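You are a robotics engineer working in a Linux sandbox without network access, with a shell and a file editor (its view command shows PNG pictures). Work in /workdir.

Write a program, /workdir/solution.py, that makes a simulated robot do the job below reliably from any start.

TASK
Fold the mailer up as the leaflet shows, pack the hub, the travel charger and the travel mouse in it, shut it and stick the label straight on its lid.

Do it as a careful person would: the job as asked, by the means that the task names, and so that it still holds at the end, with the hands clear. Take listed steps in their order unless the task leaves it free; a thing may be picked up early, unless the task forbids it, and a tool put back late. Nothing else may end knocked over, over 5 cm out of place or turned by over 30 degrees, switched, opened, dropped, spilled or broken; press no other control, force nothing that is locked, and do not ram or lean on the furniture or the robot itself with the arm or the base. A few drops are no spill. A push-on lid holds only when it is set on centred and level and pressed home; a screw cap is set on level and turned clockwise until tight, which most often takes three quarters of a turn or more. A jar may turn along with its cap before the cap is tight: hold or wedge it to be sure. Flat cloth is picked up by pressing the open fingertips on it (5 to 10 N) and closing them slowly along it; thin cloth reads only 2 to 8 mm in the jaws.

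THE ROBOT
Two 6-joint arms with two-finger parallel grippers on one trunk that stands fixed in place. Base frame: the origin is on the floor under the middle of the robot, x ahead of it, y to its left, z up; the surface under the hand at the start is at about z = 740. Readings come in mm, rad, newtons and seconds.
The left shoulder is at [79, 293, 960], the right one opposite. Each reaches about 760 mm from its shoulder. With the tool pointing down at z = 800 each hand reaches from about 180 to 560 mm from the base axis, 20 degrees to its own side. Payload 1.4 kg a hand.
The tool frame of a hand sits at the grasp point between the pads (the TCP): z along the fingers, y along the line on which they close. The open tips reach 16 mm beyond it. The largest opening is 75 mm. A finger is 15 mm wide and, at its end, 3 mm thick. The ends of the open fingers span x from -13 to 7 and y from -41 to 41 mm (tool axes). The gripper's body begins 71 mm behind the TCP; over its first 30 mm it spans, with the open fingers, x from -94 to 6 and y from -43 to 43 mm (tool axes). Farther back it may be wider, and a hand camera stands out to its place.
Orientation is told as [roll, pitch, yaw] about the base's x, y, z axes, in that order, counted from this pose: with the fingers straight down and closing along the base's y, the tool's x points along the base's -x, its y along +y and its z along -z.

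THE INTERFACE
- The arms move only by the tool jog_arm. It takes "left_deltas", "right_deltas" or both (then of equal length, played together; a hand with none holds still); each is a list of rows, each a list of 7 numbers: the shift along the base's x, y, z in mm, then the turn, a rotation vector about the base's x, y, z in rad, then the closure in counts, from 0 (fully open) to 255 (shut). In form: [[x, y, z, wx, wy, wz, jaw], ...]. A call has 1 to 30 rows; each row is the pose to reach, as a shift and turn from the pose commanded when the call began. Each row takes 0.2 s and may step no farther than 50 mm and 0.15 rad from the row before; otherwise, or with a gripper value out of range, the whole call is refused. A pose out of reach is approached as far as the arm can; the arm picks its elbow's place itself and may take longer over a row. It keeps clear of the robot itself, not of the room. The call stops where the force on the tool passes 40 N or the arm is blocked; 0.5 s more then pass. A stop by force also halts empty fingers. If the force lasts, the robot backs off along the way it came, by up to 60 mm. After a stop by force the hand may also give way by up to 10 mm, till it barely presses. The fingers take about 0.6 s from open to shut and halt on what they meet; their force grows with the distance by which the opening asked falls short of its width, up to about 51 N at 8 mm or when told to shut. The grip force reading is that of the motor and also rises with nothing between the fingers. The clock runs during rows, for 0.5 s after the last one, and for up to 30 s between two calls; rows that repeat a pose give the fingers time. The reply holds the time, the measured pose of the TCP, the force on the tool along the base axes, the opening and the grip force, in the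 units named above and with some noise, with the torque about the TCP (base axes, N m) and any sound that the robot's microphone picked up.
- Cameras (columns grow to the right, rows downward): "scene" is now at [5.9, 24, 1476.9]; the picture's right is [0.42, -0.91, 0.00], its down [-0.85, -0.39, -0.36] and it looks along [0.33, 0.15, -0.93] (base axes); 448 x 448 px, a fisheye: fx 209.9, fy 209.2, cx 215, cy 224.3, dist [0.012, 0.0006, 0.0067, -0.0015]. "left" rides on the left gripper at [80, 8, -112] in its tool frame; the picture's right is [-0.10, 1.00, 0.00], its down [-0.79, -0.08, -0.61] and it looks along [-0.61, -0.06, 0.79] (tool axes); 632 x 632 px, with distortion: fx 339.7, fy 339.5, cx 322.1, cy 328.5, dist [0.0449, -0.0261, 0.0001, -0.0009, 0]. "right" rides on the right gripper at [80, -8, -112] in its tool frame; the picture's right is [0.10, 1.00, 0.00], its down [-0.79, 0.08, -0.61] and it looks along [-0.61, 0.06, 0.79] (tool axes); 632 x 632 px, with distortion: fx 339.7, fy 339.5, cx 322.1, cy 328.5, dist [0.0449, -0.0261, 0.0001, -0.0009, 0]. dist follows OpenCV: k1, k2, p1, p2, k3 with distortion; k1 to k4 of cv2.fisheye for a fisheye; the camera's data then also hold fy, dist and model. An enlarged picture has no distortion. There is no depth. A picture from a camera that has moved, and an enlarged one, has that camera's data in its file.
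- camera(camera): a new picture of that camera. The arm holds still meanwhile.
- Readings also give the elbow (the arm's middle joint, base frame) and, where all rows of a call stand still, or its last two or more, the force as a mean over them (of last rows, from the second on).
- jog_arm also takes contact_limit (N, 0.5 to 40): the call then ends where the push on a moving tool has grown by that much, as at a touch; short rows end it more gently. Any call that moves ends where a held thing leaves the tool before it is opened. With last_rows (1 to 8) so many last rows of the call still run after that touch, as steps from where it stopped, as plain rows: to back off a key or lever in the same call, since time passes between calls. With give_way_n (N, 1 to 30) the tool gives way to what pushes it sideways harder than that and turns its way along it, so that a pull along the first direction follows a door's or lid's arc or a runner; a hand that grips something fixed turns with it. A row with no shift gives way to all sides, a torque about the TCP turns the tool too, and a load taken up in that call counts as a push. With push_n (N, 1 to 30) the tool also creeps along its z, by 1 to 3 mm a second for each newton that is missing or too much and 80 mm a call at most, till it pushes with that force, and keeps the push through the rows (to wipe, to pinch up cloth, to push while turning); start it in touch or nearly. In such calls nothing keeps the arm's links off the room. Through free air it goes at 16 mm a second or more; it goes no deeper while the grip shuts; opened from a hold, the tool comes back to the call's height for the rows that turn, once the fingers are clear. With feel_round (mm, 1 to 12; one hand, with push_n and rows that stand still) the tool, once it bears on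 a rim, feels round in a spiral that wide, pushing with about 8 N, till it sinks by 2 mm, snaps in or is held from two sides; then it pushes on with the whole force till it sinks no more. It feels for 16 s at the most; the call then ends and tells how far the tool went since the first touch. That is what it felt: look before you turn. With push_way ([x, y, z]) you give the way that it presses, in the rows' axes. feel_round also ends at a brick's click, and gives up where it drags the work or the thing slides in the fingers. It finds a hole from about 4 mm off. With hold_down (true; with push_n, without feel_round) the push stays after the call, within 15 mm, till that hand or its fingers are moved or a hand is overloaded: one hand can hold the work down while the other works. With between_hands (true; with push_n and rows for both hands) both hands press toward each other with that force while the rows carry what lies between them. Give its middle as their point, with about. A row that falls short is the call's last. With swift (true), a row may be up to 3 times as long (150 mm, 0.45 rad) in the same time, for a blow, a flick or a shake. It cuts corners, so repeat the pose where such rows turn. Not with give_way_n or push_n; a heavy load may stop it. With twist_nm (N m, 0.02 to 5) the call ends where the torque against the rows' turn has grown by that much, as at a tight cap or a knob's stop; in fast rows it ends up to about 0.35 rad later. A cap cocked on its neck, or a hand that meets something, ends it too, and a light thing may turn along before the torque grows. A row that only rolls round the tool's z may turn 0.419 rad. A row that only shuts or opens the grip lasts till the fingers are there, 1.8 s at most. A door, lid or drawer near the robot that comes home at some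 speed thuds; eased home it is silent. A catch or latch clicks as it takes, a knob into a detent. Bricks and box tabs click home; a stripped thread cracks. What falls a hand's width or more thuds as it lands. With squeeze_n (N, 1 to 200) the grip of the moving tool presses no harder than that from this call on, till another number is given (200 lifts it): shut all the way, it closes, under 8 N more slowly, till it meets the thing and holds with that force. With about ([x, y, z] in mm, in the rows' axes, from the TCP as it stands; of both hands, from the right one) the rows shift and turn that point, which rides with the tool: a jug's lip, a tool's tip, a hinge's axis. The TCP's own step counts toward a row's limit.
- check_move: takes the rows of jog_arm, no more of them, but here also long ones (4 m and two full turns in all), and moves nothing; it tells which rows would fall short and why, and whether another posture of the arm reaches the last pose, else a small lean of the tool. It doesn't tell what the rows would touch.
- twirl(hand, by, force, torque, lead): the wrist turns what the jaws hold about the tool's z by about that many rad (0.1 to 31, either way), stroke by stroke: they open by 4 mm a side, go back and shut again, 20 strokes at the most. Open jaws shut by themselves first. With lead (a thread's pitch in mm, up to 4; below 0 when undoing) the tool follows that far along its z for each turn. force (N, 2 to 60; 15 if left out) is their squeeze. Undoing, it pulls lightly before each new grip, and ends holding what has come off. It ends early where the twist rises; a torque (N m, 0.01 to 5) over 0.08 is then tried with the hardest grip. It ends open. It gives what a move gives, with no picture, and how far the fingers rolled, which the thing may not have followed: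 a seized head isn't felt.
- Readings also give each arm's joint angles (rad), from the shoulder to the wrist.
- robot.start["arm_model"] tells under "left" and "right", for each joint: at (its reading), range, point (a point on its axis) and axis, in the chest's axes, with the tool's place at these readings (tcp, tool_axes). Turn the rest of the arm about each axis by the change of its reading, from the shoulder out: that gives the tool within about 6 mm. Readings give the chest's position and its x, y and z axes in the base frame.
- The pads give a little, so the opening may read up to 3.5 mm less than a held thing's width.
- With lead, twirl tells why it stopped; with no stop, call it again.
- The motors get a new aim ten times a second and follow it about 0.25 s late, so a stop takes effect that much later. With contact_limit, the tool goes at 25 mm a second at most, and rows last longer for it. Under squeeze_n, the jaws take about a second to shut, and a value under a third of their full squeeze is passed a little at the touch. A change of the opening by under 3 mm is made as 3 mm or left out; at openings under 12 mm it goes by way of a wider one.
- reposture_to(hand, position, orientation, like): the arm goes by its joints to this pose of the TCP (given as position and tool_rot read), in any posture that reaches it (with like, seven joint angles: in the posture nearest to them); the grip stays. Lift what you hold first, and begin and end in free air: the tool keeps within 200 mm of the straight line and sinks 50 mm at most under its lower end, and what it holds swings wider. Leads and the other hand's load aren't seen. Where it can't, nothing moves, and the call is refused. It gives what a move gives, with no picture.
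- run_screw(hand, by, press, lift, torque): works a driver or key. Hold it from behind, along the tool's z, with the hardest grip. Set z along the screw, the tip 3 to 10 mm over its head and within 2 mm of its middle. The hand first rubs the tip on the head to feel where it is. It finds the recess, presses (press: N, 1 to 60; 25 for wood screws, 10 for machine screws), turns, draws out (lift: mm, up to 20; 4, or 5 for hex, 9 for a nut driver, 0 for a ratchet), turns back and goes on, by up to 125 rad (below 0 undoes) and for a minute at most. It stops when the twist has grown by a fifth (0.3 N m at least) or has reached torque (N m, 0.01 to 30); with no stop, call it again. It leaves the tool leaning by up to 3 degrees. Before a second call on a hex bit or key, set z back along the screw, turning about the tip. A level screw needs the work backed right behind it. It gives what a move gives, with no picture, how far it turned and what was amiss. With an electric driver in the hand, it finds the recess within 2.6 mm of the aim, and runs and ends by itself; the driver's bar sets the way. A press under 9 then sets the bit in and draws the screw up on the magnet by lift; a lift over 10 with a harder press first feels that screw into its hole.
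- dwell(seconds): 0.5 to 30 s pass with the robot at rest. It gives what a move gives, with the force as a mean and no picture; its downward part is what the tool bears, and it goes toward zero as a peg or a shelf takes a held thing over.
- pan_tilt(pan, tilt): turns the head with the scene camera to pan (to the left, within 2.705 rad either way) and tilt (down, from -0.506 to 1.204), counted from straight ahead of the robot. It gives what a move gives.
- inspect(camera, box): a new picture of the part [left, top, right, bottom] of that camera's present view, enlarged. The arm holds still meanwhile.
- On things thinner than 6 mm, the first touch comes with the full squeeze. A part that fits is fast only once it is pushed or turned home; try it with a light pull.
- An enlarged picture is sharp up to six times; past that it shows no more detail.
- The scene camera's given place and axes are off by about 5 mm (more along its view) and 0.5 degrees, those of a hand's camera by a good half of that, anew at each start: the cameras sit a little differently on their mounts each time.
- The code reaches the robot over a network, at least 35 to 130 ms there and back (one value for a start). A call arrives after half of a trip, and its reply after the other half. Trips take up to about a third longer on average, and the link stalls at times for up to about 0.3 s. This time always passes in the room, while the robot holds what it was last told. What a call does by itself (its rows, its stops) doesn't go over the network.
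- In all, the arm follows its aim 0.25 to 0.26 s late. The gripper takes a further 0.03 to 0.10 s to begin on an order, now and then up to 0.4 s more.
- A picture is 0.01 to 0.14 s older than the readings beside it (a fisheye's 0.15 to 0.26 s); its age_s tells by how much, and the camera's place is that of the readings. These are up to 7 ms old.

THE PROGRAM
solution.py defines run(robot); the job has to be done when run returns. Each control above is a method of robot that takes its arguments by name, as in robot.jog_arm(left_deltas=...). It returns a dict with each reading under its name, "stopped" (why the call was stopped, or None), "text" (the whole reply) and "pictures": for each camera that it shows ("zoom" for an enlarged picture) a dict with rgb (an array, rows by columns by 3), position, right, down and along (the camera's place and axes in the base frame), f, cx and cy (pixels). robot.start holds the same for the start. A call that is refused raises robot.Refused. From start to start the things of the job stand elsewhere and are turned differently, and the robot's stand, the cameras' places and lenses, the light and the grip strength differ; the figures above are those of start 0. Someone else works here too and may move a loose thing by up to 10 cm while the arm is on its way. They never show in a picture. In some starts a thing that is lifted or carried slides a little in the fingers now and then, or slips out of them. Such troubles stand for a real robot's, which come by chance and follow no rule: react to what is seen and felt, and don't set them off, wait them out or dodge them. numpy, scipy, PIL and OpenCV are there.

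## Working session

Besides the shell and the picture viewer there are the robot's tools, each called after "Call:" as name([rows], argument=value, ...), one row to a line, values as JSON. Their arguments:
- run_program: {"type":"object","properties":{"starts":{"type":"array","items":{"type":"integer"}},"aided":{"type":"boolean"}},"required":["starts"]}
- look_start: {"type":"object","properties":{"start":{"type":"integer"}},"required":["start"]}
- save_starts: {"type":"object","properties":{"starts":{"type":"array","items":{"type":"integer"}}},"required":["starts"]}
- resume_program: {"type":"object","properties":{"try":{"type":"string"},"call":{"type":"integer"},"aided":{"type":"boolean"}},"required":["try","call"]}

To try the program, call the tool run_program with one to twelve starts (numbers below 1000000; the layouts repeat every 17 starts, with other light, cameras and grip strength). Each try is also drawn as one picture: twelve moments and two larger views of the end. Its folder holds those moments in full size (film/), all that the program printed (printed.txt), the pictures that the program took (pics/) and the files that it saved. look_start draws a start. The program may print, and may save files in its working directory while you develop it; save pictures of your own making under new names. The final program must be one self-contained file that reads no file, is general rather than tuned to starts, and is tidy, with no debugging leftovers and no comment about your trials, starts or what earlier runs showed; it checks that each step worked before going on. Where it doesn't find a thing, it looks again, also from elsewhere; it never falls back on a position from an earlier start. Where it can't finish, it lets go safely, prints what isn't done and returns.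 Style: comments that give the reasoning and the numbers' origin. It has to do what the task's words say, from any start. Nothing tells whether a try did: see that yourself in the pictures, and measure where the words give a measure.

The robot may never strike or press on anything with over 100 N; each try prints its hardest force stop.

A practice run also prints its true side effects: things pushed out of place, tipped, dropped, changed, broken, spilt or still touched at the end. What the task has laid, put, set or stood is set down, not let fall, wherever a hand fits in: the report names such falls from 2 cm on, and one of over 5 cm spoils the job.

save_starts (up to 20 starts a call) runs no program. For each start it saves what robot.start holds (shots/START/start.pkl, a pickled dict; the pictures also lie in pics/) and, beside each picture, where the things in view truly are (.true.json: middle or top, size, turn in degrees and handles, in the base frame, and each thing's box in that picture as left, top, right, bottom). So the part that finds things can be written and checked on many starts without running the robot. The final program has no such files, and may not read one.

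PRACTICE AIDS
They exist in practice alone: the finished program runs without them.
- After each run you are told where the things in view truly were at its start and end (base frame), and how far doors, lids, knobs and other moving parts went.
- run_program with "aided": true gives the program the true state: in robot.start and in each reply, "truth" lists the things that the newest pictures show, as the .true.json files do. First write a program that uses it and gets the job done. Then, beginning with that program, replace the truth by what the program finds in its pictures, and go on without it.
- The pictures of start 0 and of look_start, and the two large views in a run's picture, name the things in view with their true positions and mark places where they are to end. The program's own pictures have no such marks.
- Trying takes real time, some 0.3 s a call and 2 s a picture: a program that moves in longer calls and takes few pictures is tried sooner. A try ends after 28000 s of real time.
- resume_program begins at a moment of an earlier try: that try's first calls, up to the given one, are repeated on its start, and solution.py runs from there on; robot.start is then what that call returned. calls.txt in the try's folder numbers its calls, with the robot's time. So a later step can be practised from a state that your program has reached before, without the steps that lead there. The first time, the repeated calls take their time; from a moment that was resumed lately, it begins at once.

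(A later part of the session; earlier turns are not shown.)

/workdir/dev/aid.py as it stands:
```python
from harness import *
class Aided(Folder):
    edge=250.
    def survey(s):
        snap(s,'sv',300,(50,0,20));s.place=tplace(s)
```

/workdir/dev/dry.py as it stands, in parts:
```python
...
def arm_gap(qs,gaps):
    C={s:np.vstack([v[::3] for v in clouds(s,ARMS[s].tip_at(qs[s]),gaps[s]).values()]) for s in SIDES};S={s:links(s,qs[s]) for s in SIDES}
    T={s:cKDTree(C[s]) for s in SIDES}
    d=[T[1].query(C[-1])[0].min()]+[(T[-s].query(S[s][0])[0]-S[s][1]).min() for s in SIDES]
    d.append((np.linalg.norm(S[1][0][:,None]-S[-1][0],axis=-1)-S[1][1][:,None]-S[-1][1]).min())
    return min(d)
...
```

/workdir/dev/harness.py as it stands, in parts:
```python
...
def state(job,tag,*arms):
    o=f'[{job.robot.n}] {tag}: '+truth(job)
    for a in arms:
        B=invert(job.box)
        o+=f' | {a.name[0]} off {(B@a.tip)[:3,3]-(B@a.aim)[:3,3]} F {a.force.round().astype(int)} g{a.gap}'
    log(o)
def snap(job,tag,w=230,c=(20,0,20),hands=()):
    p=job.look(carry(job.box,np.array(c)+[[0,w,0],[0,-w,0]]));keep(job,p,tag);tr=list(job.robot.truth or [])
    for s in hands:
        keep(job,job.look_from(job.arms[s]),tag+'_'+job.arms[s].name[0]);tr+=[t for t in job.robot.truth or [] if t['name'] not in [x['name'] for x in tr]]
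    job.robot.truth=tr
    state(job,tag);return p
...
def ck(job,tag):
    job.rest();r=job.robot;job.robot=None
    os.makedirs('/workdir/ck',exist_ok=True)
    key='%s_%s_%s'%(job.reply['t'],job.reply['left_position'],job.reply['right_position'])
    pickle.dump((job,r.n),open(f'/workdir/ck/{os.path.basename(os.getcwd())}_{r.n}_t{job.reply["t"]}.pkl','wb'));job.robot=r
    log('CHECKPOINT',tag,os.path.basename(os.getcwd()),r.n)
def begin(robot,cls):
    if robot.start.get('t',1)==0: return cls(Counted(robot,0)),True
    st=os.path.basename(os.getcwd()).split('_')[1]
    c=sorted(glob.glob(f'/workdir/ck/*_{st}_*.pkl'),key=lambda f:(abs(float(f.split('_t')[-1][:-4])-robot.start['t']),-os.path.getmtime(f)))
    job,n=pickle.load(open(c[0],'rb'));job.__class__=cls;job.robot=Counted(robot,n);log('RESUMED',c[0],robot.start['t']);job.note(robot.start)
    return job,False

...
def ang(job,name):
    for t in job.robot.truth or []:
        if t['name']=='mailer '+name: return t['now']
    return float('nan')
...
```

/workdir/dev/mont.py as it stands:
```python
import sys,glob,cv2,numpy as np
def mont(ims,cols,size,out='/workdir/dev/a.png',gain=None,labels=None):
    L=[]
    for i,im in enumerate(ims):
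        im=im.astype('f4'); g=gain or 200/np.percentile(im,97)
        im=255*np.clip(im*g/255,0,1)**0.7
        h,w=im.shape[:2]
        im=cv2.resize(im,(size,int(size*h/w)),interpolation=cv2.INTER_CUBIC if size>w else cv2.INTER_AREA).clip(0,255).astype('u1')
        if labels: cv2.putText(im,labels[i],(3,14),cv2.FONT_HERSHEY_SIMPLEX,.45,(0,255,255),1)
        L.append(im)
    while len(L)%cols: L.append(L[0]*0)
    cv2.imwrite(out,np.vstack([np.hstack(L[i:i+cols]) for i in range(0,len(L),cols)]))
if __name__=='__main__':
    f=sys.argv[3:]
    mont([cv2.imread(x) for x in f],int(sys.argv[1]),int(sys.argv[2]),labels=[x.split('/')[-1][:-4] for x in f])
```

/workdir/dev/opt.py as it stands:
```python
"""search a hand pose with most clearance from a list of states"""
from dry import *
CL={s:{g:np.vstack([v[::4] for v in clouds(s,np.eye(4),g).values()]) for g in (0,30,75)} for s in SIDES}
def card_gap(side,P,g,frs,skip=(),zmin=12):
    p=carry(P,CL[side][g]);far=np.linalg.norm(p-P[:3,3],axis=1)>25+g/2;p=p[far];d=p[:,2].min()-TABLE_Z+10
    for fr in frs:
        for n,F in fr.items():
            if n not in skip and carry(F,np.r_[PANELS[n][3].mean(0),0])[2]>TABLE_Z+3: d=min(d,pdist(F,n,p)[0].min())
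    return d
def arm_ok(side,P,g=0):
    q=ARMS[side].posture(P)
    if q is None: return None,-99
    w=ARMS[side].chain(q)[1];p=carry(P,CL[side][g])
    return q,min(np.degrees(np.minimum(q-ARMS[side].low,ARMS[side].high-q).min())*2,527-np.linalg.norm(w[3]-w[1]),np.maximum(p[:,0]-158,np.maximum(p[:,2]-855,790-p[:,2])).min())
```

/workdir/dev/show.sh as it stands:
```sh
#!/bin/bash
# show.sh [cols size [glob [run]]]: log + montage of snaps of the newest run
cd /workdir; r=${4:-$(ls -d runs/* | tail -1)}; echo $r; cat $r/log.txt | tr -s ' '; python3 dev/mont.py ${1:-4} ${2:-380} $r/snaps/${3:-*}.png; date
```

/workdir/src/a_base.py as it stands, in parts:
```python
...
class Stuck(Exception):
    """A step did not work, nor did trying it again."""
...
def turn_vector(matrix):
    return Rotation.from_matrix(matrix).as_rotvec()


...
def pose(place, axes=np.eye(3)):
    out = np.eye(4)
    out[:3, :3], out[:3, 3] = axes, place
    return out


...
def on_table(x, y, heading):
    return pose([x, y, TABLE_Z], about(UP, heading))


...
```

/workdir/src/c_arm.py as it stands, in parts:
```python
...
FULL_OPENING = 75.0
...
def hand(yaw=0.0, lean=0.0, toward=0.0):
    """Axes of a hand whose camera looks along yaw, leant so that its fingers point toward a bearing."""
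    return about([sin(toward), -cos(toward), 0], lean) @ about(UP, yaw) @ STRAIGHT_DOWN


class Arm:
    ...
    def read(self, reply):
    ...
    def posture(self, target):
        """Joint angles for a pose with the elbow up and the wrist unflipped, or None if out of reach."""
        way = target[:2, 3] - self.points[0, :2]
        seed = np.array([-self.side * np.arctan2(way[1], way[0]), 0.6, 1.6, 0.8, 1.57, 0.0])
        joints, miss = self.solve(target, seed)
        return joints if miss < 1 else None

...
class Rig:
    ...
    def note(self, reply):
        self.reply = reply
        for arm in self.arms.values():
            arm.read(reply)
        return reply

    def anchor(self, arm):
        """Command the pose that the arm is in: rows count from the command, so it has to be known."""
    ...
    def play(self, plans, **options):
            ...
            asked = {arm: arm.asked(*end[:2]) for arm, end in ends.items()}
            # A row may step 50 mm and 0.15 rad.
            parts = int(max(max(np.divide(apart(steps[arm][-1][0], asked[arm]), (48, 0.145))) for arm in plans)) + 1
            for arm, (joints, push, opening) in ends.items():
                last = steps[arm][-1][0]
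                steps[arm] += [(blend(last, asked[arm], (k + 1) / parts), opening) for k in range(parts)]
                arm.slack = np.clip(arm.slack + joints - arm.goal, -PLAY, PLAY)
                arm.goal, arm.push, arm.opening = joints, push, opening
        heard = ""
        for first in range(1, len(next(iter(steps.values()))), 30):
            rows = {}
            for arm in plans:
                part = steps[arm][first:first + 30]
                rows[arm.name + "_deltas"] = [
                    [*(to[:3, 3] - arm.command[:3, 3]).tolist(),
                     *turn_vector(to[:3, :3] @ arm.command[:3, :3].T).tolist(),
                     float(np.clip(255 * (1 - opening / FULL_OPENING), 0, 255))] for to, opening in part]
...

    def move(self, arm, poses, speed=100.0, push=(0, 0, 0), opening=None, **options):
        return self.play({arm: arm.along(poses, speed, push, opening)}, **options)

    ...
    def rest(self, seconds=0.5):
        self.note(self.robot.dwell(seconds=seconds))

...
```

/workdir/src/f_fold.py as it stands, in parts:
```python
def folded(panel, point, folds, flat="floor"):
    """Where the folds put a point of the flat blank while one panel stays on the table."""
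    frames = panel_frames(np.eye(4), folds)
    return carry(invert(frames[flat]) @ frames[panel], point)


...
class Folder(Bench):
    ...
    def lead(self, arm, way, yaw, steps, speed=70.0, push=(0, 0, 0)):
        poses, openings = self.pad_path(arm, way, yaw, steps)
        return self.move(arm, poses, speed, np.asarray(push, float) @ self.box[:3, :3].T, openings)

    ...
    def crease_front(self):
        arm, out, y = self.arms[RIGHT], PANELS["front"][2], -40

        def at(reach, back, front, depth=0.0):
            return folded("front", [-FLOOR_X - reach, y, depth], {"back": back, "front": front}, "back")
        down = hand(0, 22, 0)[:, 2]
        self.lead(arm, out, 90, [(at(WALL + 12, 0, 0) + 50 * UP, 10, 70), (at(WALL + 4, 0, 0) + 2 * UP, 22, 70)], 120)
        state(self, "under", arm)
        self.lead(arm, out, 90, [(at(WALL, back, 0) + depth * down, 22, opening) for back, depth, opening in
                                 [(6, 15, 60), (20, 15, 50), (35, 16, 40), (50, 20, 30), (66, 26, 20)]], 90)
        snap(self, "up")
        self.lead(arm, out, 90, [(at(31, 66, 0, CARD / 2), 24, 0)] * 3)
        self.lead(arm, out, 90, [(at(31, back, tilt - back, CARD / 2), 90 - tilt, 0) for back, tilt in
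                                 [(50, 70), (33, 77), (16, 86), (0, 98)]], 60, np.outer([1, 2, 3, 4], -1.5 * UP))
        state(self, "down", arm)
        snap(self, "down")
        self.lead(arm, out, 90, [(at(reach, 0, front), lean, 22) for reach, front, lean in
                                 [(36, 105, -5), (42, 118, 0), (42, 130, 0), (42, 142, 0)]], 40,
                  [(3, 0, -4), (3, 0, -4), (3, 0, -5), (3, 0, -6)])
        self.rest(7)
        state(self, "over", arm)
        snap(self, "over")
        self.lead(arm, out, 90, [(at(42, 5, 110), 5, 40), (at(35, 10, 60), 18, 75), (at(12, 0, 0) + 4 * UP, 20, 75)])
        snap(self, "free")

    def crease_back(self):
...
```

Call:
resume_program(try="031_start1", call=59, aided=true)

```text
start 1: the program ran to its end; ended at 140 s after 25 calls; force stops 0; side effects: kit box back is still touched; picture: runs/033_start1/film.png
truly, at the start (base frame, mm): mailer middle [419.0, 37.0, 741.0], turned -91.0 degrees; hub middle [558.0, 265.0, 748.0], turned -106.0 degrees; mailer inside top [423.0, 37.0, 743.0], turned -91.0 degrees; travel charger middle [346.0, -248.0, 751.0], turned -26.0 degrees; travel mouse middle [473.0, 427.0, 752.0], turned -119.0 degrees; label middle [657.0, -173.0, 815.0], turned -52.0 degrees; mailer right front ear middle [333.0, -86.0, 741.0], turned to -0.0 degrees (shut 90.0, open 0.0); mailer right wall top middle [416.0, -127.0, 741.0], turned to 0.0 degrees (shut 90.0, open 0.0); mailer right outer wall middle [417.0, -95.0, 741.0], turned to -0.0 degrees (shut 90.0, open 0.0); mailer right inner wall middle [416.0, -158.0, 741.0], turned to 0.0 degrees (shut 90.0, open 0.0); mailer left front ear middle [337.0, 163.0, 741.0], turned to -0.0 degrees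 (shut 90.0, open 0.0); mailer front wall middle [334.0, 39.0, 741.0], turned to 0.0 degrees (shut 90.0, open 0.0); mailer left outer wall middle [421.0, 169.0, 741.0], turned to -0.0 degrees (shut 90.0, open 0.0); mailer left wall top middle [421.0, 201.0, 741.0], turned to 0.0 degrees (shut 90.0, open 0.0); mailer left inner wall middle [421.0, 232.0, 741.0], turned to 0.0 degrees (shut 90.0, open 0.0); mailer right back ear middle [500.0, -89.0, 741.0], turned to 0.0 degrees (shut 90.0, open 0.0)
truly, at the end (base frame, mm): mailer middle [353.0, -27.0, 742.0], turned -90.0 degrees; hub middle [558.0, 265.0, 748.0], turned -106.0 degrees; mailer inside top [357.0, -27.0, 743.0], turned -90.0 degrees; travel charger middle [346.0, -285.0, 751.0], turned -2.0 degrees; travel mouse middle [473.0, 427.0, 752.0], turned -119.0 degrees; label middle [657.0, -173.0, 815.0], turned -52.0 degrees; mailer back wall middle [438.0, -27.0, 741.0], turned to 0.2 degrees (shut 90.0, open 0.0); mailer lid middle [521.0, -27.0, 742.0], turned to 0.1 degrees (shut 90.0, open 0.0); mailer left back ear middle [436.0, 98.0, 742.0], turned to 0.2 degrees (shut 90.0, open 0.0); mailer left lid wing middle [522.0, 86.0, 742.0], turned to 0.2 degrees (shut 90.0, open 0.0); mailer front wall middle [268.0, -27.0, 742.0], turned to 0.4 degrees (shut 90.0, open 0.0); mailer right front ear middle [269.0, -152.0, 742.0], turned to -0.1 degrees (shut 90.0, open 0.0); mailer left outer wall middle [352.0, 105.0, 742.0], turned to 0.2 degrees (shut 90.0, open 0.0); mailer right outer wall middle [353.0, -159.0, 742.0], turned to 0.2 degrees (shut 90.0, open 0.0); mailer tuck flap middle [601.0, -27.0, 742.0], turned to -0.0 degrees (shut 90.0, open 0.0); mailer left wall top middle [352.0, 137.0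, 742.0], turned to -0.1 degrees (shut 90.0, open 0.0)
truly, parts that move: mailer right front ear turns from 90 (shut) to 0 (open) degrees: -0 at the start, -0.1 to -0 on the way, -0.1 at the end; mailer right wall top turns from 90 (shut) to 0 (open) degrees: 0 at the start, -0.1 to 0 on the way, -0 at the end; mailer right outer wall turns from 90 (shut) to 0 (open) degrees: -0 at the start, -0 to 1 on the way, 0.2 at the end; mailer right inner wall turns from 90 (shut) to 0 (open) degrees: 0 at the start, 0 to 0.1 on the way, 0 at the end; mailer left front ear turns from 90 (shut) to 0 (open) degrees: -0 at the start, -0 to -0 on the way, 0 at the end; mailer front wall turns from 90 (shut) to 0 (open) degrees: 0 at the start, 0 to 2.7 on the way, 0.4 at the end; mailer left outer wall turns from 90 (shut) to 0 (open) degrees: -0 at the start, -0 to 1.2 on the way, 0.2 at the end; mailer left wall top turns from 90 (shut) to 0 (open) degrees: 0 at the start, -0.1 to 0 on the way, -0.1 at the end
```

```bash
cd /workdir && dev/show.sh 4 380
```

```text
runs/033_start1
RESUMED /workdir/ck/031_start1_59_t96.5.pkl 96.5
[65] dragged: box 352,-25,742 h0 | l off [ 8.1 4.4 -0.4] F [ 3 5 10] g0.0 | r off [ 5.3 2.6 -1. ] F [ 4 2 10] g0.0
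[69] sv: box 352,-26,742 h0
[74] sv: box 352,-26,742 h0
CHECKPOINT held 033_start1 75
[78] bite -6.9: box 353,-27,741 h0 | r off [-8.6 -1.8 3.5] F [-5 3 15] g31.5
[79] lift: box 354,-27,750 h0 TILT 9 B=9 F=3 Lo=1 Ro=1 | r off [-10.8 -1.3 -0.2] F [-4 0 -1] g29.9
[80] lift: box 353,-27,742 h0 | r off [-0.3 0. -0.6] F [-1 0 0] g29.6
[81] lift: box 353,-27,742 h0 | r off [-0.4 -0.3 -1.5] F [-2 -2 1] g29.6
[83] dropped: box 353,-27,742 h0
CHECKPOINT nipped 033_start1 84
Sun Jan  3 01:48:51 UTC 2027
```

View /workdir/dev/a.png

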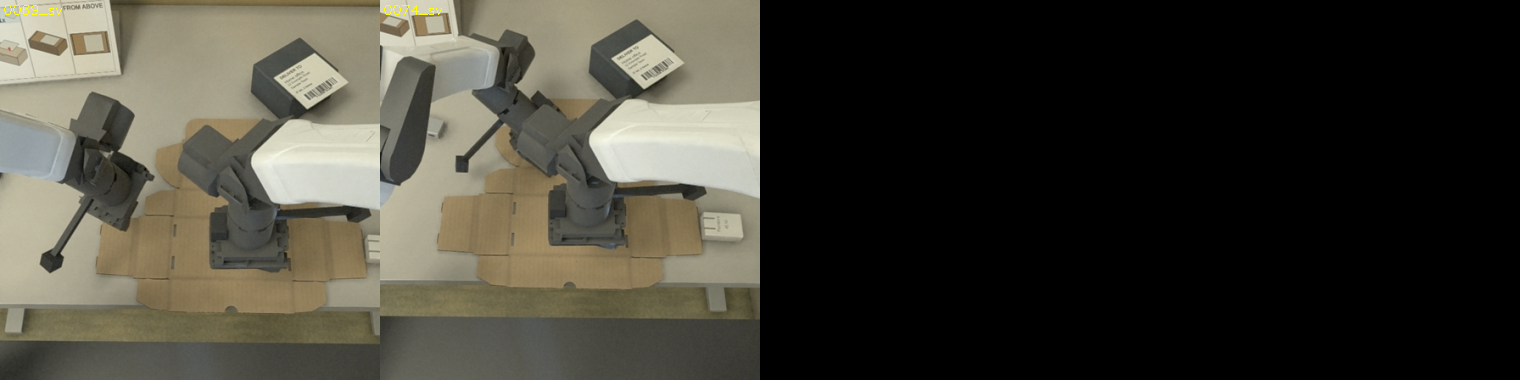

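```bash
cd /workdir && python3 dev/lay.py | cut -c1-110; cat dev/edge.py
```

```text
0 [ 567. -366.] [] None
1 [ 686. -150.] [] None
2 [ 523. -431.] [] None
3 [ 427. -425.] [] None
4 [ 526. -274.] ['orange clip caddy', 'label feeder'] [340.0, 400.0, 759.0]
5 [ 552. -242.] ['orange clip caddy'] [290.0, 400.0, 759.0]
6 [ 676. -396.] ['orange clip caddy'] [340.0, 250.0, 759.0]
7 [ 667. -367.] ['orange clip caddy'] [340.0, 300.0, 759.0]
8 [ 425. -391.] ['orange clip caddy', 'label feeder'] [290.0, 350.0, 759.0]
9 [ 540. -477.] [] None
10 [ 711. -355.] [] None
11 [ 493. -422.] ['orange clip caddy', 'label feeder'] [340.0, 300.0, 759.0]
12 [ 468. -470.] ['label feeder'] None
13 [ 619. -230.] ['orange clip caddy', 'label feeder'] [340.0, 450.0, 759.0]
14 [ 665. -424.] ['orange clip caddy', 'grooved post'] [290.0, 250.0, 759.0]
15 [ 637. -351.] ['orange clip caddy'] [290.0, 350.0, 759.0]
16 [ 675. -385.] ['orange clip caddy'] [390.0, 350.0, 759.0]
import sys;sys.path.insert(0,'/workdir/dev')
from harness import *
import json
f=sorted(glob.glob('runs/008_start1/pics/*scene.png'))
print(f[:5],len(f))
d=json.load(open(f[1][:-4]+'.json'));print(d)
d['rgb']=cv2.imread(f[1])[...,::-1]
p=Picture(d)
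out=[]
for z in (740,890):
    g=grid(np.arange(800,-100,-2.),np.arange(600,-600,-2.),z)
    im=np.nan_to_num(p.sample(p.rgb.astype(np.float32),g)).astype(np.uint8)[...,::-1].copy()
    for x in range(0,800,100): cv2.putText(im,str(x),(2,(800-x)//2+4),0,.4,(0,255,255));cv2.line(im,(30,(800-x)//2),(600,(800-x)//2),(0,255,255),1) if x<400 else 0
    out.append(im)
cv2.imwrite('dev/a.png',np.hstack(out))
```

View /workdir/dev/a.png

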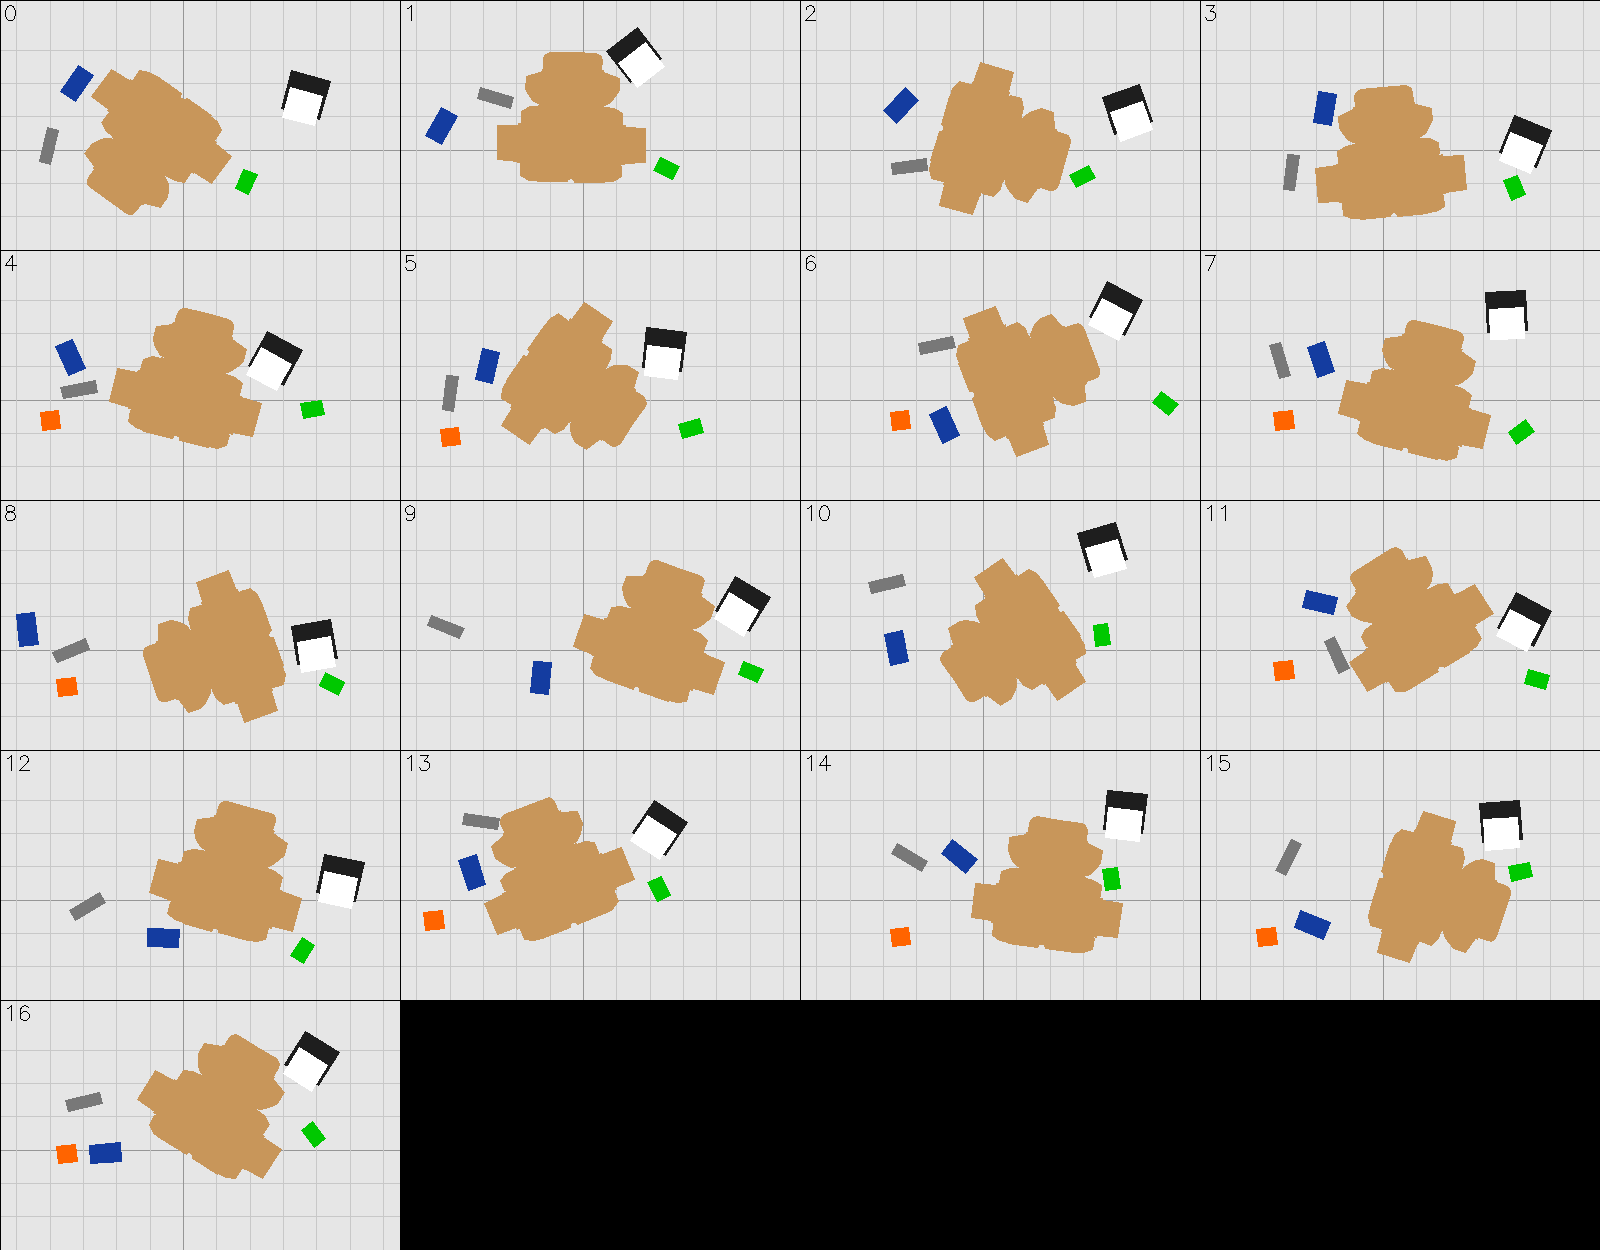

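```bash
cd /workdir && python3 - <<'E'
s=open('src/f_fold.py').read()
s=s.replace('''(at(WALL + 4, 0, 0) + 2 * UP, 22, 70)], 120)''','''(at(WALL + 7, 0, 0) - 10 * UP, 22, 70)], 120)''')
s=s.replace('''[(6, 15, 60), (20, 15, 50),''','''[(0, 10, 70), (6, 15, 60), (20, 15, 50),''')
s=s.replace('''(at(WALL, back, 0) + depth * down, 22, opening)''','''(at(WALL - max(0, 6 - back / 7), back, 0) + depth * down, 22, opening)''')
open('src/f_fold.py','w').write(s)
E
cat > solution.py <<'E'
import sys;sys.path.insert(0,'/workdir/dev')
from aid import *
@safe
def run(robot):
    j,fresh=begin(robot,Aided);L,R=j.arms[LEFT],j.arms[RIGHT]
    j.crease_front();ck(j,'front')
    if ang(j,'front wall')>40: j.crease_back();ck(j,'back')
E
```

```text
(no output)
```

Call:
resume_program(try="033_start1", call=75, aided=true)

```text
start 1: the program ran to its end; ended at 154 s after 16 calls; force stops 0; side effects: kit box is still touched; kit box front is still touched; kit box back is still touched; picture: runs/034_start1/film.png
truly, at the start (base frame, mm): mailer middle [419.0, 37.0, 741.0], turned -91.0 degrees; hub middle [558.0, 265.0, 748.0], turned -106.0 degrees; mailer inside top [423.0, 37.0, 743.0], turned -91.0 degrees; travel charger middle [346.0, -248.0, 751.0], turned -26.0 degrees; travel mouse middle [473.0, 427.0, 752.0], turned -119.0 degrees; label middle [657.0, -173.0, 815.0], turned -52.0 degrees; mailer right front ear middle [333.0, -86.0, 741.0], turned to -0.0 degrees (shut 90.0, open 0.0); mailer right wall top middle [416.0, -127.0, 741.0], turned to 0.0 degrees (shut 90.0, open 0.0); mailer right outer wall middle [417.0, -95.0, 741.0], turned to -0.0 degrees (shut 90.0, open 0.0); mailer right inner wall middle [416.0, -158.0, 741.0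], turned to 0.0 degrees (shut 90.0, open 0.0); mailer left front ear middle [337.0, 163.0, 741.0], turned to -0.0 degrees (shut 90.0, open 0.0); mailer front wall middle [334.0, 39.0, 741.0], turned to 0.0 degrees (shut 90.0, open 0.0); mailer left outer wall middle [421.0, 169.0, 741.0], turned to -0.0 degrees (shut 90.0, open 0.0); mailer left wall top middle [421.0, 201.0, 741.0], turned to 0.0 degrees (shut 90.0, open 0.0); mailer left inner wall middle [421.0, 232.0, 741.0], turned to 0.0 degrees (shut 90.0, open 0.0); mailer right back ear middle [500.0, -89.0, 741.0], turned to 0.0 degrees (shut 90.0, open 0.0)
truly, at the end (base frame, mm): mailer middle [421.0, -33.0, 794.0], turned -81.0 degrees; hub middle [558.0, 265.0, 748.0], turned -106.0 degrees; mailer inside top [424.0, -33.0, 791.0], turned -81.0 degrees; travel charger middle [346.0, -285.0, 751.0], turned -3.0 degrees; travel mouse middle [473.0, 427.0, 752.0], turned -119.0 degrees; label middle [657.0, -173.0, 815.0], turned -52.0 degrees; mailer front wall middle [397.0, -37.0, 874.0], turned to 18.4 degrees (shut 90.0, open 0.0); mailer back wall middle [472.0, -25.0, 742.0], turned to 66.4 degrees (shut 90.0, open 0.0); mailer left back ear middle [452.0, 98.0, 742.0], turned to 0.4 degrees (shut 90.0, open 0.0); mailer right front ear middle [415.0, -160.0, 873.0], turned to -1.1 degrees (shut 90.0, open 0.0); mailer left outer wall middle [402.0, 98.0, 794.0], turned to 0.9 degrees (shut 90.0, open 0.0); mailer lid middle [554.0, -13.0, 742.0], turned to 0.7 degrees (shut 90.0, open 0.0); mailer left lid wing middle [538.0, 99.0, 742.0], turned to 0.6 degrees (shut 90.0, open 0.0); mailer right outer wall middle [441.0, -163.0, 794.0], turned to 1.0 degrees (shut 90.0, open 0.0); mailer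 left wall top middle [398.0, 129.0, 794.0], turned to -0.1 degrees (shut 90.0, open 0.0); mailer left front ear middle [378.0, 87.0, 873.0], turned to -0.5 degrees (shut 90.0, open 0.0)
truly, parts that move: mailer right front ear turns from 90 (shut) to 0 (open) degrees: -0 at the start, -1.1 to -0 on the way, -1.1 at the end; mailer right wall top turns from 90 (shut) to 0 (open) degrees: 0 at the start, -0.1 to 0 on the way, -0 at the end; mailer right outer wall turns from 90 (shut) to 0 (open) degrees: -0 at the start, -0 to 2.2 on the way, 1 at the end; mailer right inner wall turns from 90 (shut) to 0 (open) degrees: 0 at the start, 0 to 0.1 on the way, 0 at the end; mailer left front ear turns from 90 (shut) to 0 (open) degrees: -0 at the start, -0.5 to -0 on the way, -0.5 at the end; mailer front wall turns from 90 (shut) to 0 (open) degrees: 0 at the start, 0 to 97 on the way, 18.4 at the end; mailer left outer wall turns from 90 (shut) to 0 (open) degrees: -0 at the start, -0 to 2.4 on the way, 0.9 at the end; mailer left wall top turns from 90 (shut) to 0 (open) degrees: 0 at the start, -0.1 to 0 on the way, -0.1 at the end
```

```bash
cd /workdir && dev/show.sh 4 380
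```

```text
runs/034_start1
RESUMED /workdir/ck/033_start1_75_t124.2.pkl 124.2
[76] under: box 352,-26,742 h0 | r off [-0.1 -0.7 0.1] F [0 1 1] g69.7
[78] up: box 382,-27,792 h0 TILT 62 B=61 F=6 Lo=1 Ro=1
[80] down: box 352,-27,741 h0 F=97 RFe=-1 | r off [-0.7 -0.8 -0.8] F [-2 0 6] g2.3
[81] down: box 352,-27,741 h0 F=97 RFe=-1
[83] over: box 352,-27,747 h0 TILT 5 B=5 F=94 Lo=1 RFe=-1 Ro=1 | r off [-26.4 -2.9 -1.2] F [-10 0 3] g22.9
[84] over: box 352,-27,747 h0 TILT 5 B=5 F=94 Lo=1 RFe=-1 Ro=1
[86] free: box 354,-27,756 h0 TILT 15 B=15 F=53 Lo=2 RFe=-1 Ro=2
CHECKPOINT front 034_start1 87
[89] c70: box 384,-27,793 h0 TILT 65 B=65 F=53 Lo=2 RFe=-1 Ro=2
 # 90 stopped in row 6 (right hand): the held thing left the tool; the commanded pose is now the measured one
EXC Stuck('a move ended early: stopped in row 6 (right hand): the held thing left the tool; the commanded pose is now the measured one') [('sol', 7), ('f_f', 132), ('f_f', 74), ('c_a', 209), ('c_a', 205)]
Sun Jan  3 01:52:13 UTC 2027
```

View /workdir/dev/a.png

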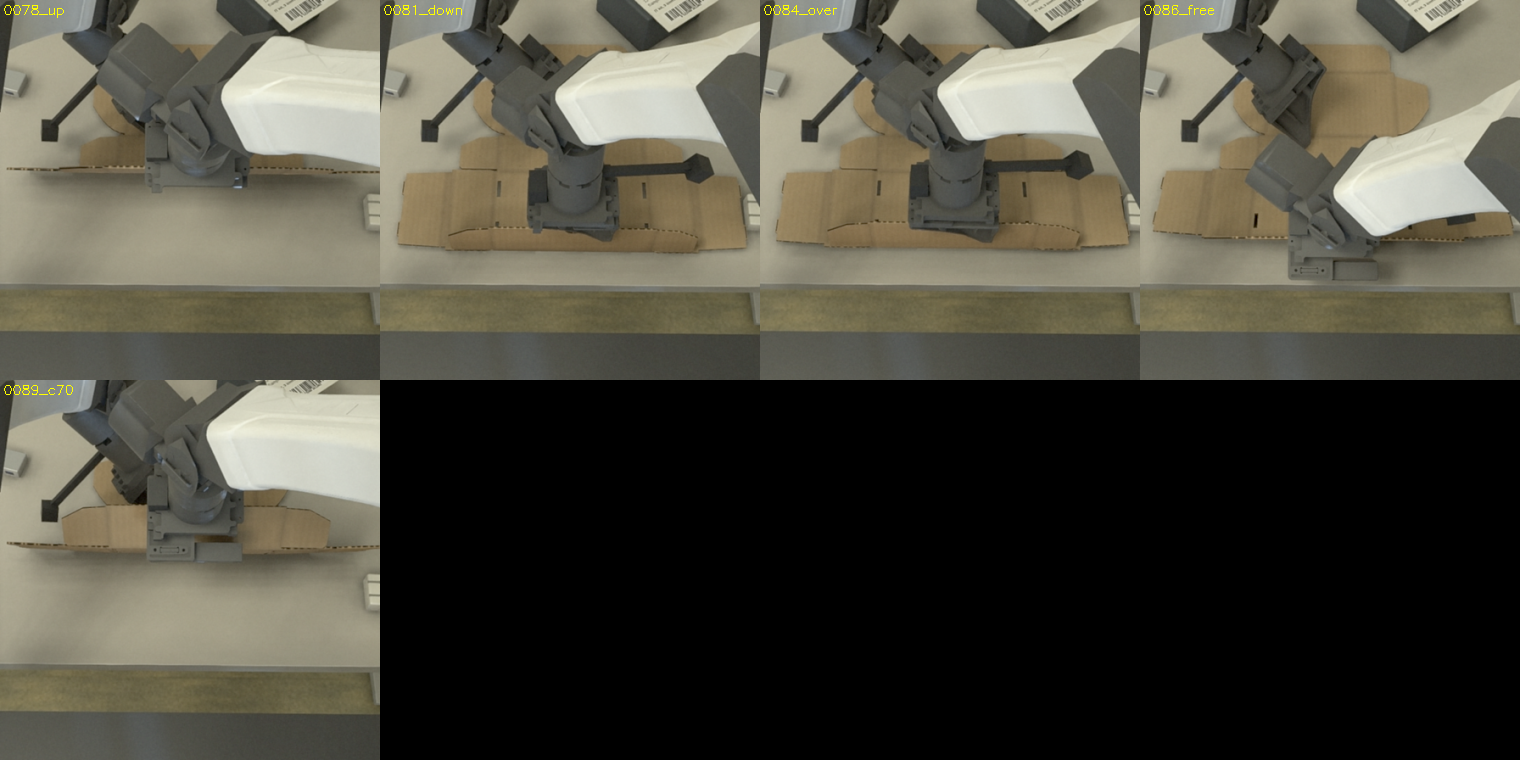

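```bash
cd /workdir && cat > dev/t9.py <<'E'
from opt import *
print(np.degrees([ARMS[-1].low,ARMS[-1].high]))
for bx,by in ((310,0),(350,-40),(350,30),(400,-40)):
  box=on_table(bx,by,0);qL=ARMS[1].posture(box@pose([95,30,3],hand(-60,45,-110)));o=[]
  for t in (100,110,120,130,140):
    P=box@pose(folded('front',[-94,-40,1.4],dict(front=t)),hand(90,90-t,0));q,m=arm_ok(-1,P)
    o.append(None if q is None else (t,round(m),round(arm_gap({1:qL,-1:q},{1:0,-1:0}))))
  print(bx,by,o)
for z in (30,110):
 for y in (-100,-40,30):
  print(z,y,[(x,min([l for l in range(-60,41,5) if arm_ok(-1,pose([x,y,740+z],hand(90,l,0)))[1]>4],default=None)) for x in (250,300,350,400,450,500,550)])
E
cd dev; python3 t9.py
```

```text
[[-146.9  -86.9    3.1  -86.9    3.1 -116.9]
 [ 171.9  116.9  173.9   86.9  176.9  116.9]]
310 0 [(100, 74, 80), (110, 55, 64), (120, 31, 27), (130, 3, -13), None]
350 -40 [(100, 74, 77), (110, 50, 64), (120, 24, 25), None, None]
350 30 [(100, 60, 70), (110, 35, 58), (120, 5, 28), None, None]Traceback (most recent call last):
  File "/workdir/dev/t9.py", line 7, in <module>
    o.append(None if q is None else (t,round(m),round(arm_gap({1:qL,-1:q},{1:0,-1:0}))))
                                                      ~~~~~~~^^^^^^^^^^^^^^^^^^^^^^^^
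  File "/workdir/dev/dry.py", line 8, in arm_gap
    C={s:np.vstack([v[::3] for v in clouds(s,ARMS[s].tip_at(qs[s]),gaps[s]).values()]) for s in SIDES};S={s:links(s,qs[s]) for s in SIDES}
                                             ~~~~~~~~~~~~~~^^^^^^^
  File "/workdir/src/c_arm.py", line 81, in tip_at
    return foot @ self.chain(joints + errors[ZERO] + errors[SAG] * self.weight(joints))[0] @ TIP
                             ~~~~~~~^~~~~~~~~~~~~~
TypeError: unsupported operand type(s) for +: 'NoneType' and 'float'
```

```bash
cd /workdir && python3 - <<'E'
s=open('src/f_fold.py').read()
a=s.index('        self.lead(arm, out, 90, [(at(31, 66');b=s.index('        self.rest(7)')
s=s[:a]+'''        self.lead(arm, out, 90, [(at(35, 66, 0, CARD / 2), 24, 0)] * 3)
        self.lead(arm, out, 90, [(at(35, back, tilt - back, CARD / 2), 90 - tilt, 0) for back, tilt in
                                 [(50, 72), (33, 82), (16, 95), (0, 110)]], 70, np.outer([1, 2, 3, 4], -UP))
        state(self, "down", arm)
        self.lead(arm, out, 90, [(at(reach, 0, front), lean, opening) for reach, front, lean, opening in
                                 [(36, 110, -20, 10), (40, 112, -18, 24), (44, 122, -12, 24), (44, 132, -10, 24), (44, 142, -10, 24)]], 40,
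                  [(3, 0, -3), (5, 0, -2.5), (5, 0, -3), (4.5, 0, -4), (4.5, 0, -8)])
'''+s[b:]
s=s.replace("(66, 26, 20)]], 90)\n        snap(self, \"up\")","(66, 22, 20)]], 90)")
open('src/f_fold.py','w').write(s)
s=open('src/c_arm.py').read()
a=s.index('        heard = ""');b=s.index('    def move(')
s=s[:a]+'''        heard, first = "", 1
        while first < len(next(iter(steps.values()))):
            rows = {}
            for arm in plans:
                part = steps[arm][first:first + 30]
                rows[arm.name + "_deltas"] = [
                    [*(to[:3, 3] - arm.command[:3, 3]).tolist(),
                     *turn_vector(to[:3, :3] @ arm.command[:3, :3].T).tolist(),
                     float(np.clip(255 * (1 - opening / FULL_OPENING), 0, 255))] for to, opening in part]
                arm.command = part[-1][0]
            reply = self.note(self.robot.jog_arm(**rows, **options))
            heard, first = heard + reply["text"], first + 30
            if reply["stopped"] or "out of reach" in reply["text"]:
                for arm in plans:
                    self.anchor(arm)
                raise Stuck(f"a move ended early: {reply['stopped'] or 'out of reach'}")
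        return heard

'''+s[b:]
open('src/c_arm.py','w').write(s)
E
sed -i 's/,(400,-40)):/):/' dev/t9.py; cd dev; python3 t9.py | tail -6
```

```text
30 -100 [(250, -45), (300, -40), (350, -30), (400, -20), (450, -15), (500, -5), (550, 5)]
30 -40 [(250, -40), (300, -35), (350, -25), (400, -15), (450, -5), (500, 5), (550, 15)]
30 30 [(250, -35), (300, -25), (350, -15), (400, -5), (450, 5), (500, 15), (550, 25)]
110 -100 [(250, -35), (300, -30), (350, -20), (400, -15), (450, -5), (500, 0), (550, 10)]
110 -40 [(250, -30), (300, -25), (350, -15), (400, -10), (450, 0), (500, 10), (550, 20)]
110 30 [(250, -25), (300, -15), (350, -5), (400, 0), (450, 10), (500, 20), (550, 30)]
```

Call:
resume_program(try="033_start1", call=75, aided=true)

```text
start 1: the program ran to its end; ended at 178 s after 25 calls; force stops 0; side effects: kit box front is still touched; picture: runs/035_start1/film.png
truly, at the start (base frame, mm): mailer middle [419.0, 37.0, 741.0], turned -91.0 degrees; hub middle [558.0, 265.0, 748.0], turned -106.0 degrees; mailer inside top [423.0, 37.0, 743.0], turned -91.0 degrees; travel charger middle [346.0, -248.0, 751.0], turned -26.0 degrees; travel mouse middle [473.0, 427.0, 752.0], turned -119.0 degrees; label middle [657.0, -173.0, 815.0], turned -52.0 degrees; mailer right front ear middle [333.0, -86.0, 741.0], turned to -0.0 degrees (shut 90.0, open 0.0); mailer right wall top middle [416.0, -127.0, 741.0], turned to 0.0 degrees (shut 90.0, open 0.0); mailer right outer wall middle [417.0, -95.0, 741.0], turned to -0.0 degrees (shut 90.0, open 0.0); mailer right inner wall middle [416.0, -158.0, 741.0], turned to 0.0 degrees (shut 90.0, open 0.0); mailer left front ear middle [337.0, 163.0, 741.0], turned to -0.0 degrees (shut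 90.0, open 0.0); mailer front wall middle [334.0, 39.0, 741.0], turned to 0.0 degrees (shut 90.0, open 0.0); mailer left outer wall middle [421.0, 169.0, 741.0], turned to -0.0 degrees (shut 90.0, open 0.0); mailer left wall top middle [421.0, 201.0, 741.0], turned to 0.0 degrees (shut 90.0, open 0.0); mailer left inner wall middle [421.0, 232.0, 741.0], turned to 0.0 degrees (shut 90.0, open 0.0); mailer right back ear middle [500.0, -89.0, 741.0], turned to 0.0 degrees (shut 90.0, open 0.0)
truly, at the end (base frame, mm): mailer middle [383.0, -27.0, 741.0], turned -88.0 degrees; hub middle [558.0, 265.0, 748.0], turned -106.0 degrees; mailer inside top [387.0, -27.0, 743.0], turned -88.0 degrees; travel charger middle [346.0, -285.0, 751.0], turned -2.0 degrees; travel mouse middle [473.0, 427.0, 752.0], turned -119.0 degrees; label middle [657.0, -173.0, 815.0], turned -52.0 degrees; mailer front wall middle [322.0, -29.0, 769.0], turned to 82.1 degrees (shut 90.0, open 0.0); mailer right front ear middle [321.0, -153.0, 768.0], turned to -12.9 degrees (shut 90.0, open 0.0); mailer left lid wing middle [533.0, 91.0, 799.0], turned to 0.2 degrees (shut 90.0, open 0.0); mailer right outer wall middle [387.0, -159.0, 742.0], turned to 0.5 degrees (shut 90.0, open 0.0); mailer left back ear middle [459.0, 100.0, 755.0], turned to 0.1 degrees (shut 90.0, open 0.0); mailer right wall top middle [388.0, -191.0, 742.0], turned to -0.0 degrees (shut 90.0, open 0.0); mailer left inner wall middle [377.0, 168.0, 742.0], turned to 0.1 degrees (shut 90.0, open 0.0); mailer back wall middle [464.0, -25.0, 756.0], turned to 30.3 degrees (shut 90.0, open 0.0); mailer left wall top middle [378.0, 137.0, 742.0], turned to -0.1 degrees (shut 90.0, open 0.0); mailer left front ear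 middle [313.0, 95.0, 768.0], turned to -12.9 degrees (shut 90.0, open 0.0)
truly, parts that move: mailer right front ear turns from 90 (shut) to 0 (open) degrees: -0 at the start, -27.9 to -0 on the way, -12.9 at the end; mailer right wall top turns from 90 (shut) to 0 (open) degrees: 0 at the start, 0 to 0 on the way, -0 at the end; mailer right outer wall turns from 90 (shut) to 0 (open) degrees: -0 at the start, -0 to 2.1 on the way, 0.5 at the end; mailer right inner wall turns from 90 (shut) to 0 (open) degrees: 0 at the start, 0 to 0 on the way, 0 at the end; mailer left front ear turns from 90 (shut) to 0 (open) degrees: -0 at the start, -27.9 to -0 on the way, -12.9 at the end; mailer front wall turns from 90 (shut) to 0 (open) degrees: 0 at the start, 0 to 147 on the way, 82.1 at the end; mailer left outer wall turns from 90 (shut) to 0 (open) degrees: -0 at the start, -0 to 2.3 on the way, 1.1 at the end; mailer left wall top turns from 90 (shut) to 0 (open) degrees: 0 at the start, -0.1 to 0 on the way, -0.1 at the end
```

```bash
cd /workdir && dev/show.sh 4 380
```

```text
runs/035_start1
RESUMED /workdir/ck/033_start1_75_t124.2.pkl 124.2
[76] under: box 352,-26,742 h0 | r off [-0.1 -0.7 0.1] F [0 1 1] g69.7
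[79] down: box 352,-27,741 h0 F=109 Ro=2 | r off [-0.8 -2.2 0.6] F [-2 -1 5] g2.6
[81] over: box 352,-27,744 h0 TILT 2 B=2 F=132 | r off [-8.3 -2.2 -1.5] F [-6 0 3] g24.2
[82] over: box 352,-27,744 h0 TILT 2 B=2 F=132
[84] free: box 353,-27,750 h0 TILT 9 B=9 F=77 Lo=2 Ro=1
CHECKPOINT front 035_start1 85
[87] c70: box 384,-27,792 h0 TILT 64 B=64 F=77 Lo=2 Ro=2
[89] c85: box 386,-27,794 h0 TILT 67 B=66 F=94 Lo=2 Ro=1
[90] pressed: box 376,-27,788 h0 TILT 55 B=54 F=119 Lo=2 Ro=1 | r off [-35.5 -3.9 -8.3] F [-13 4 18] g56.4
[91] pressed: box 376,-27,788 h0 TILT 54 B=54 F=119 Lo=2 Ro=1
[92] alone: box 397,-30,786 h1 TILT 51 B=50 F=120 LFe=-1 Lo=1 Ro=1 | r off [-18.1 -4.6 -9.5] F [-4 0 6] g56.4
[94] over: box 399,-30,786 h1 TILT 52 B=52 F=147 LFe=-28 Lo=1 RFe=-28 Ro=2 | r off [-94.6 -8.8 7.8] F [-17 7 28] g56.2
[95] over: box 399,-30,786 h1 TILT 52 B=52 F=147 LFe=-28 Lo=1 RFe=-28 Ro=2
[97] c72: box 395,-28,787 h2 TILT 43 B=40 F=120 Lo=1 RFe=-13 Ro=1
[99] upright: box 383,-27,741 h2 B=30 F=83 LFe=-13 RFe=-13
CHECKPOINT back 035_start1 100
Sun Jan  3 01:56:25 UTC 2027
```

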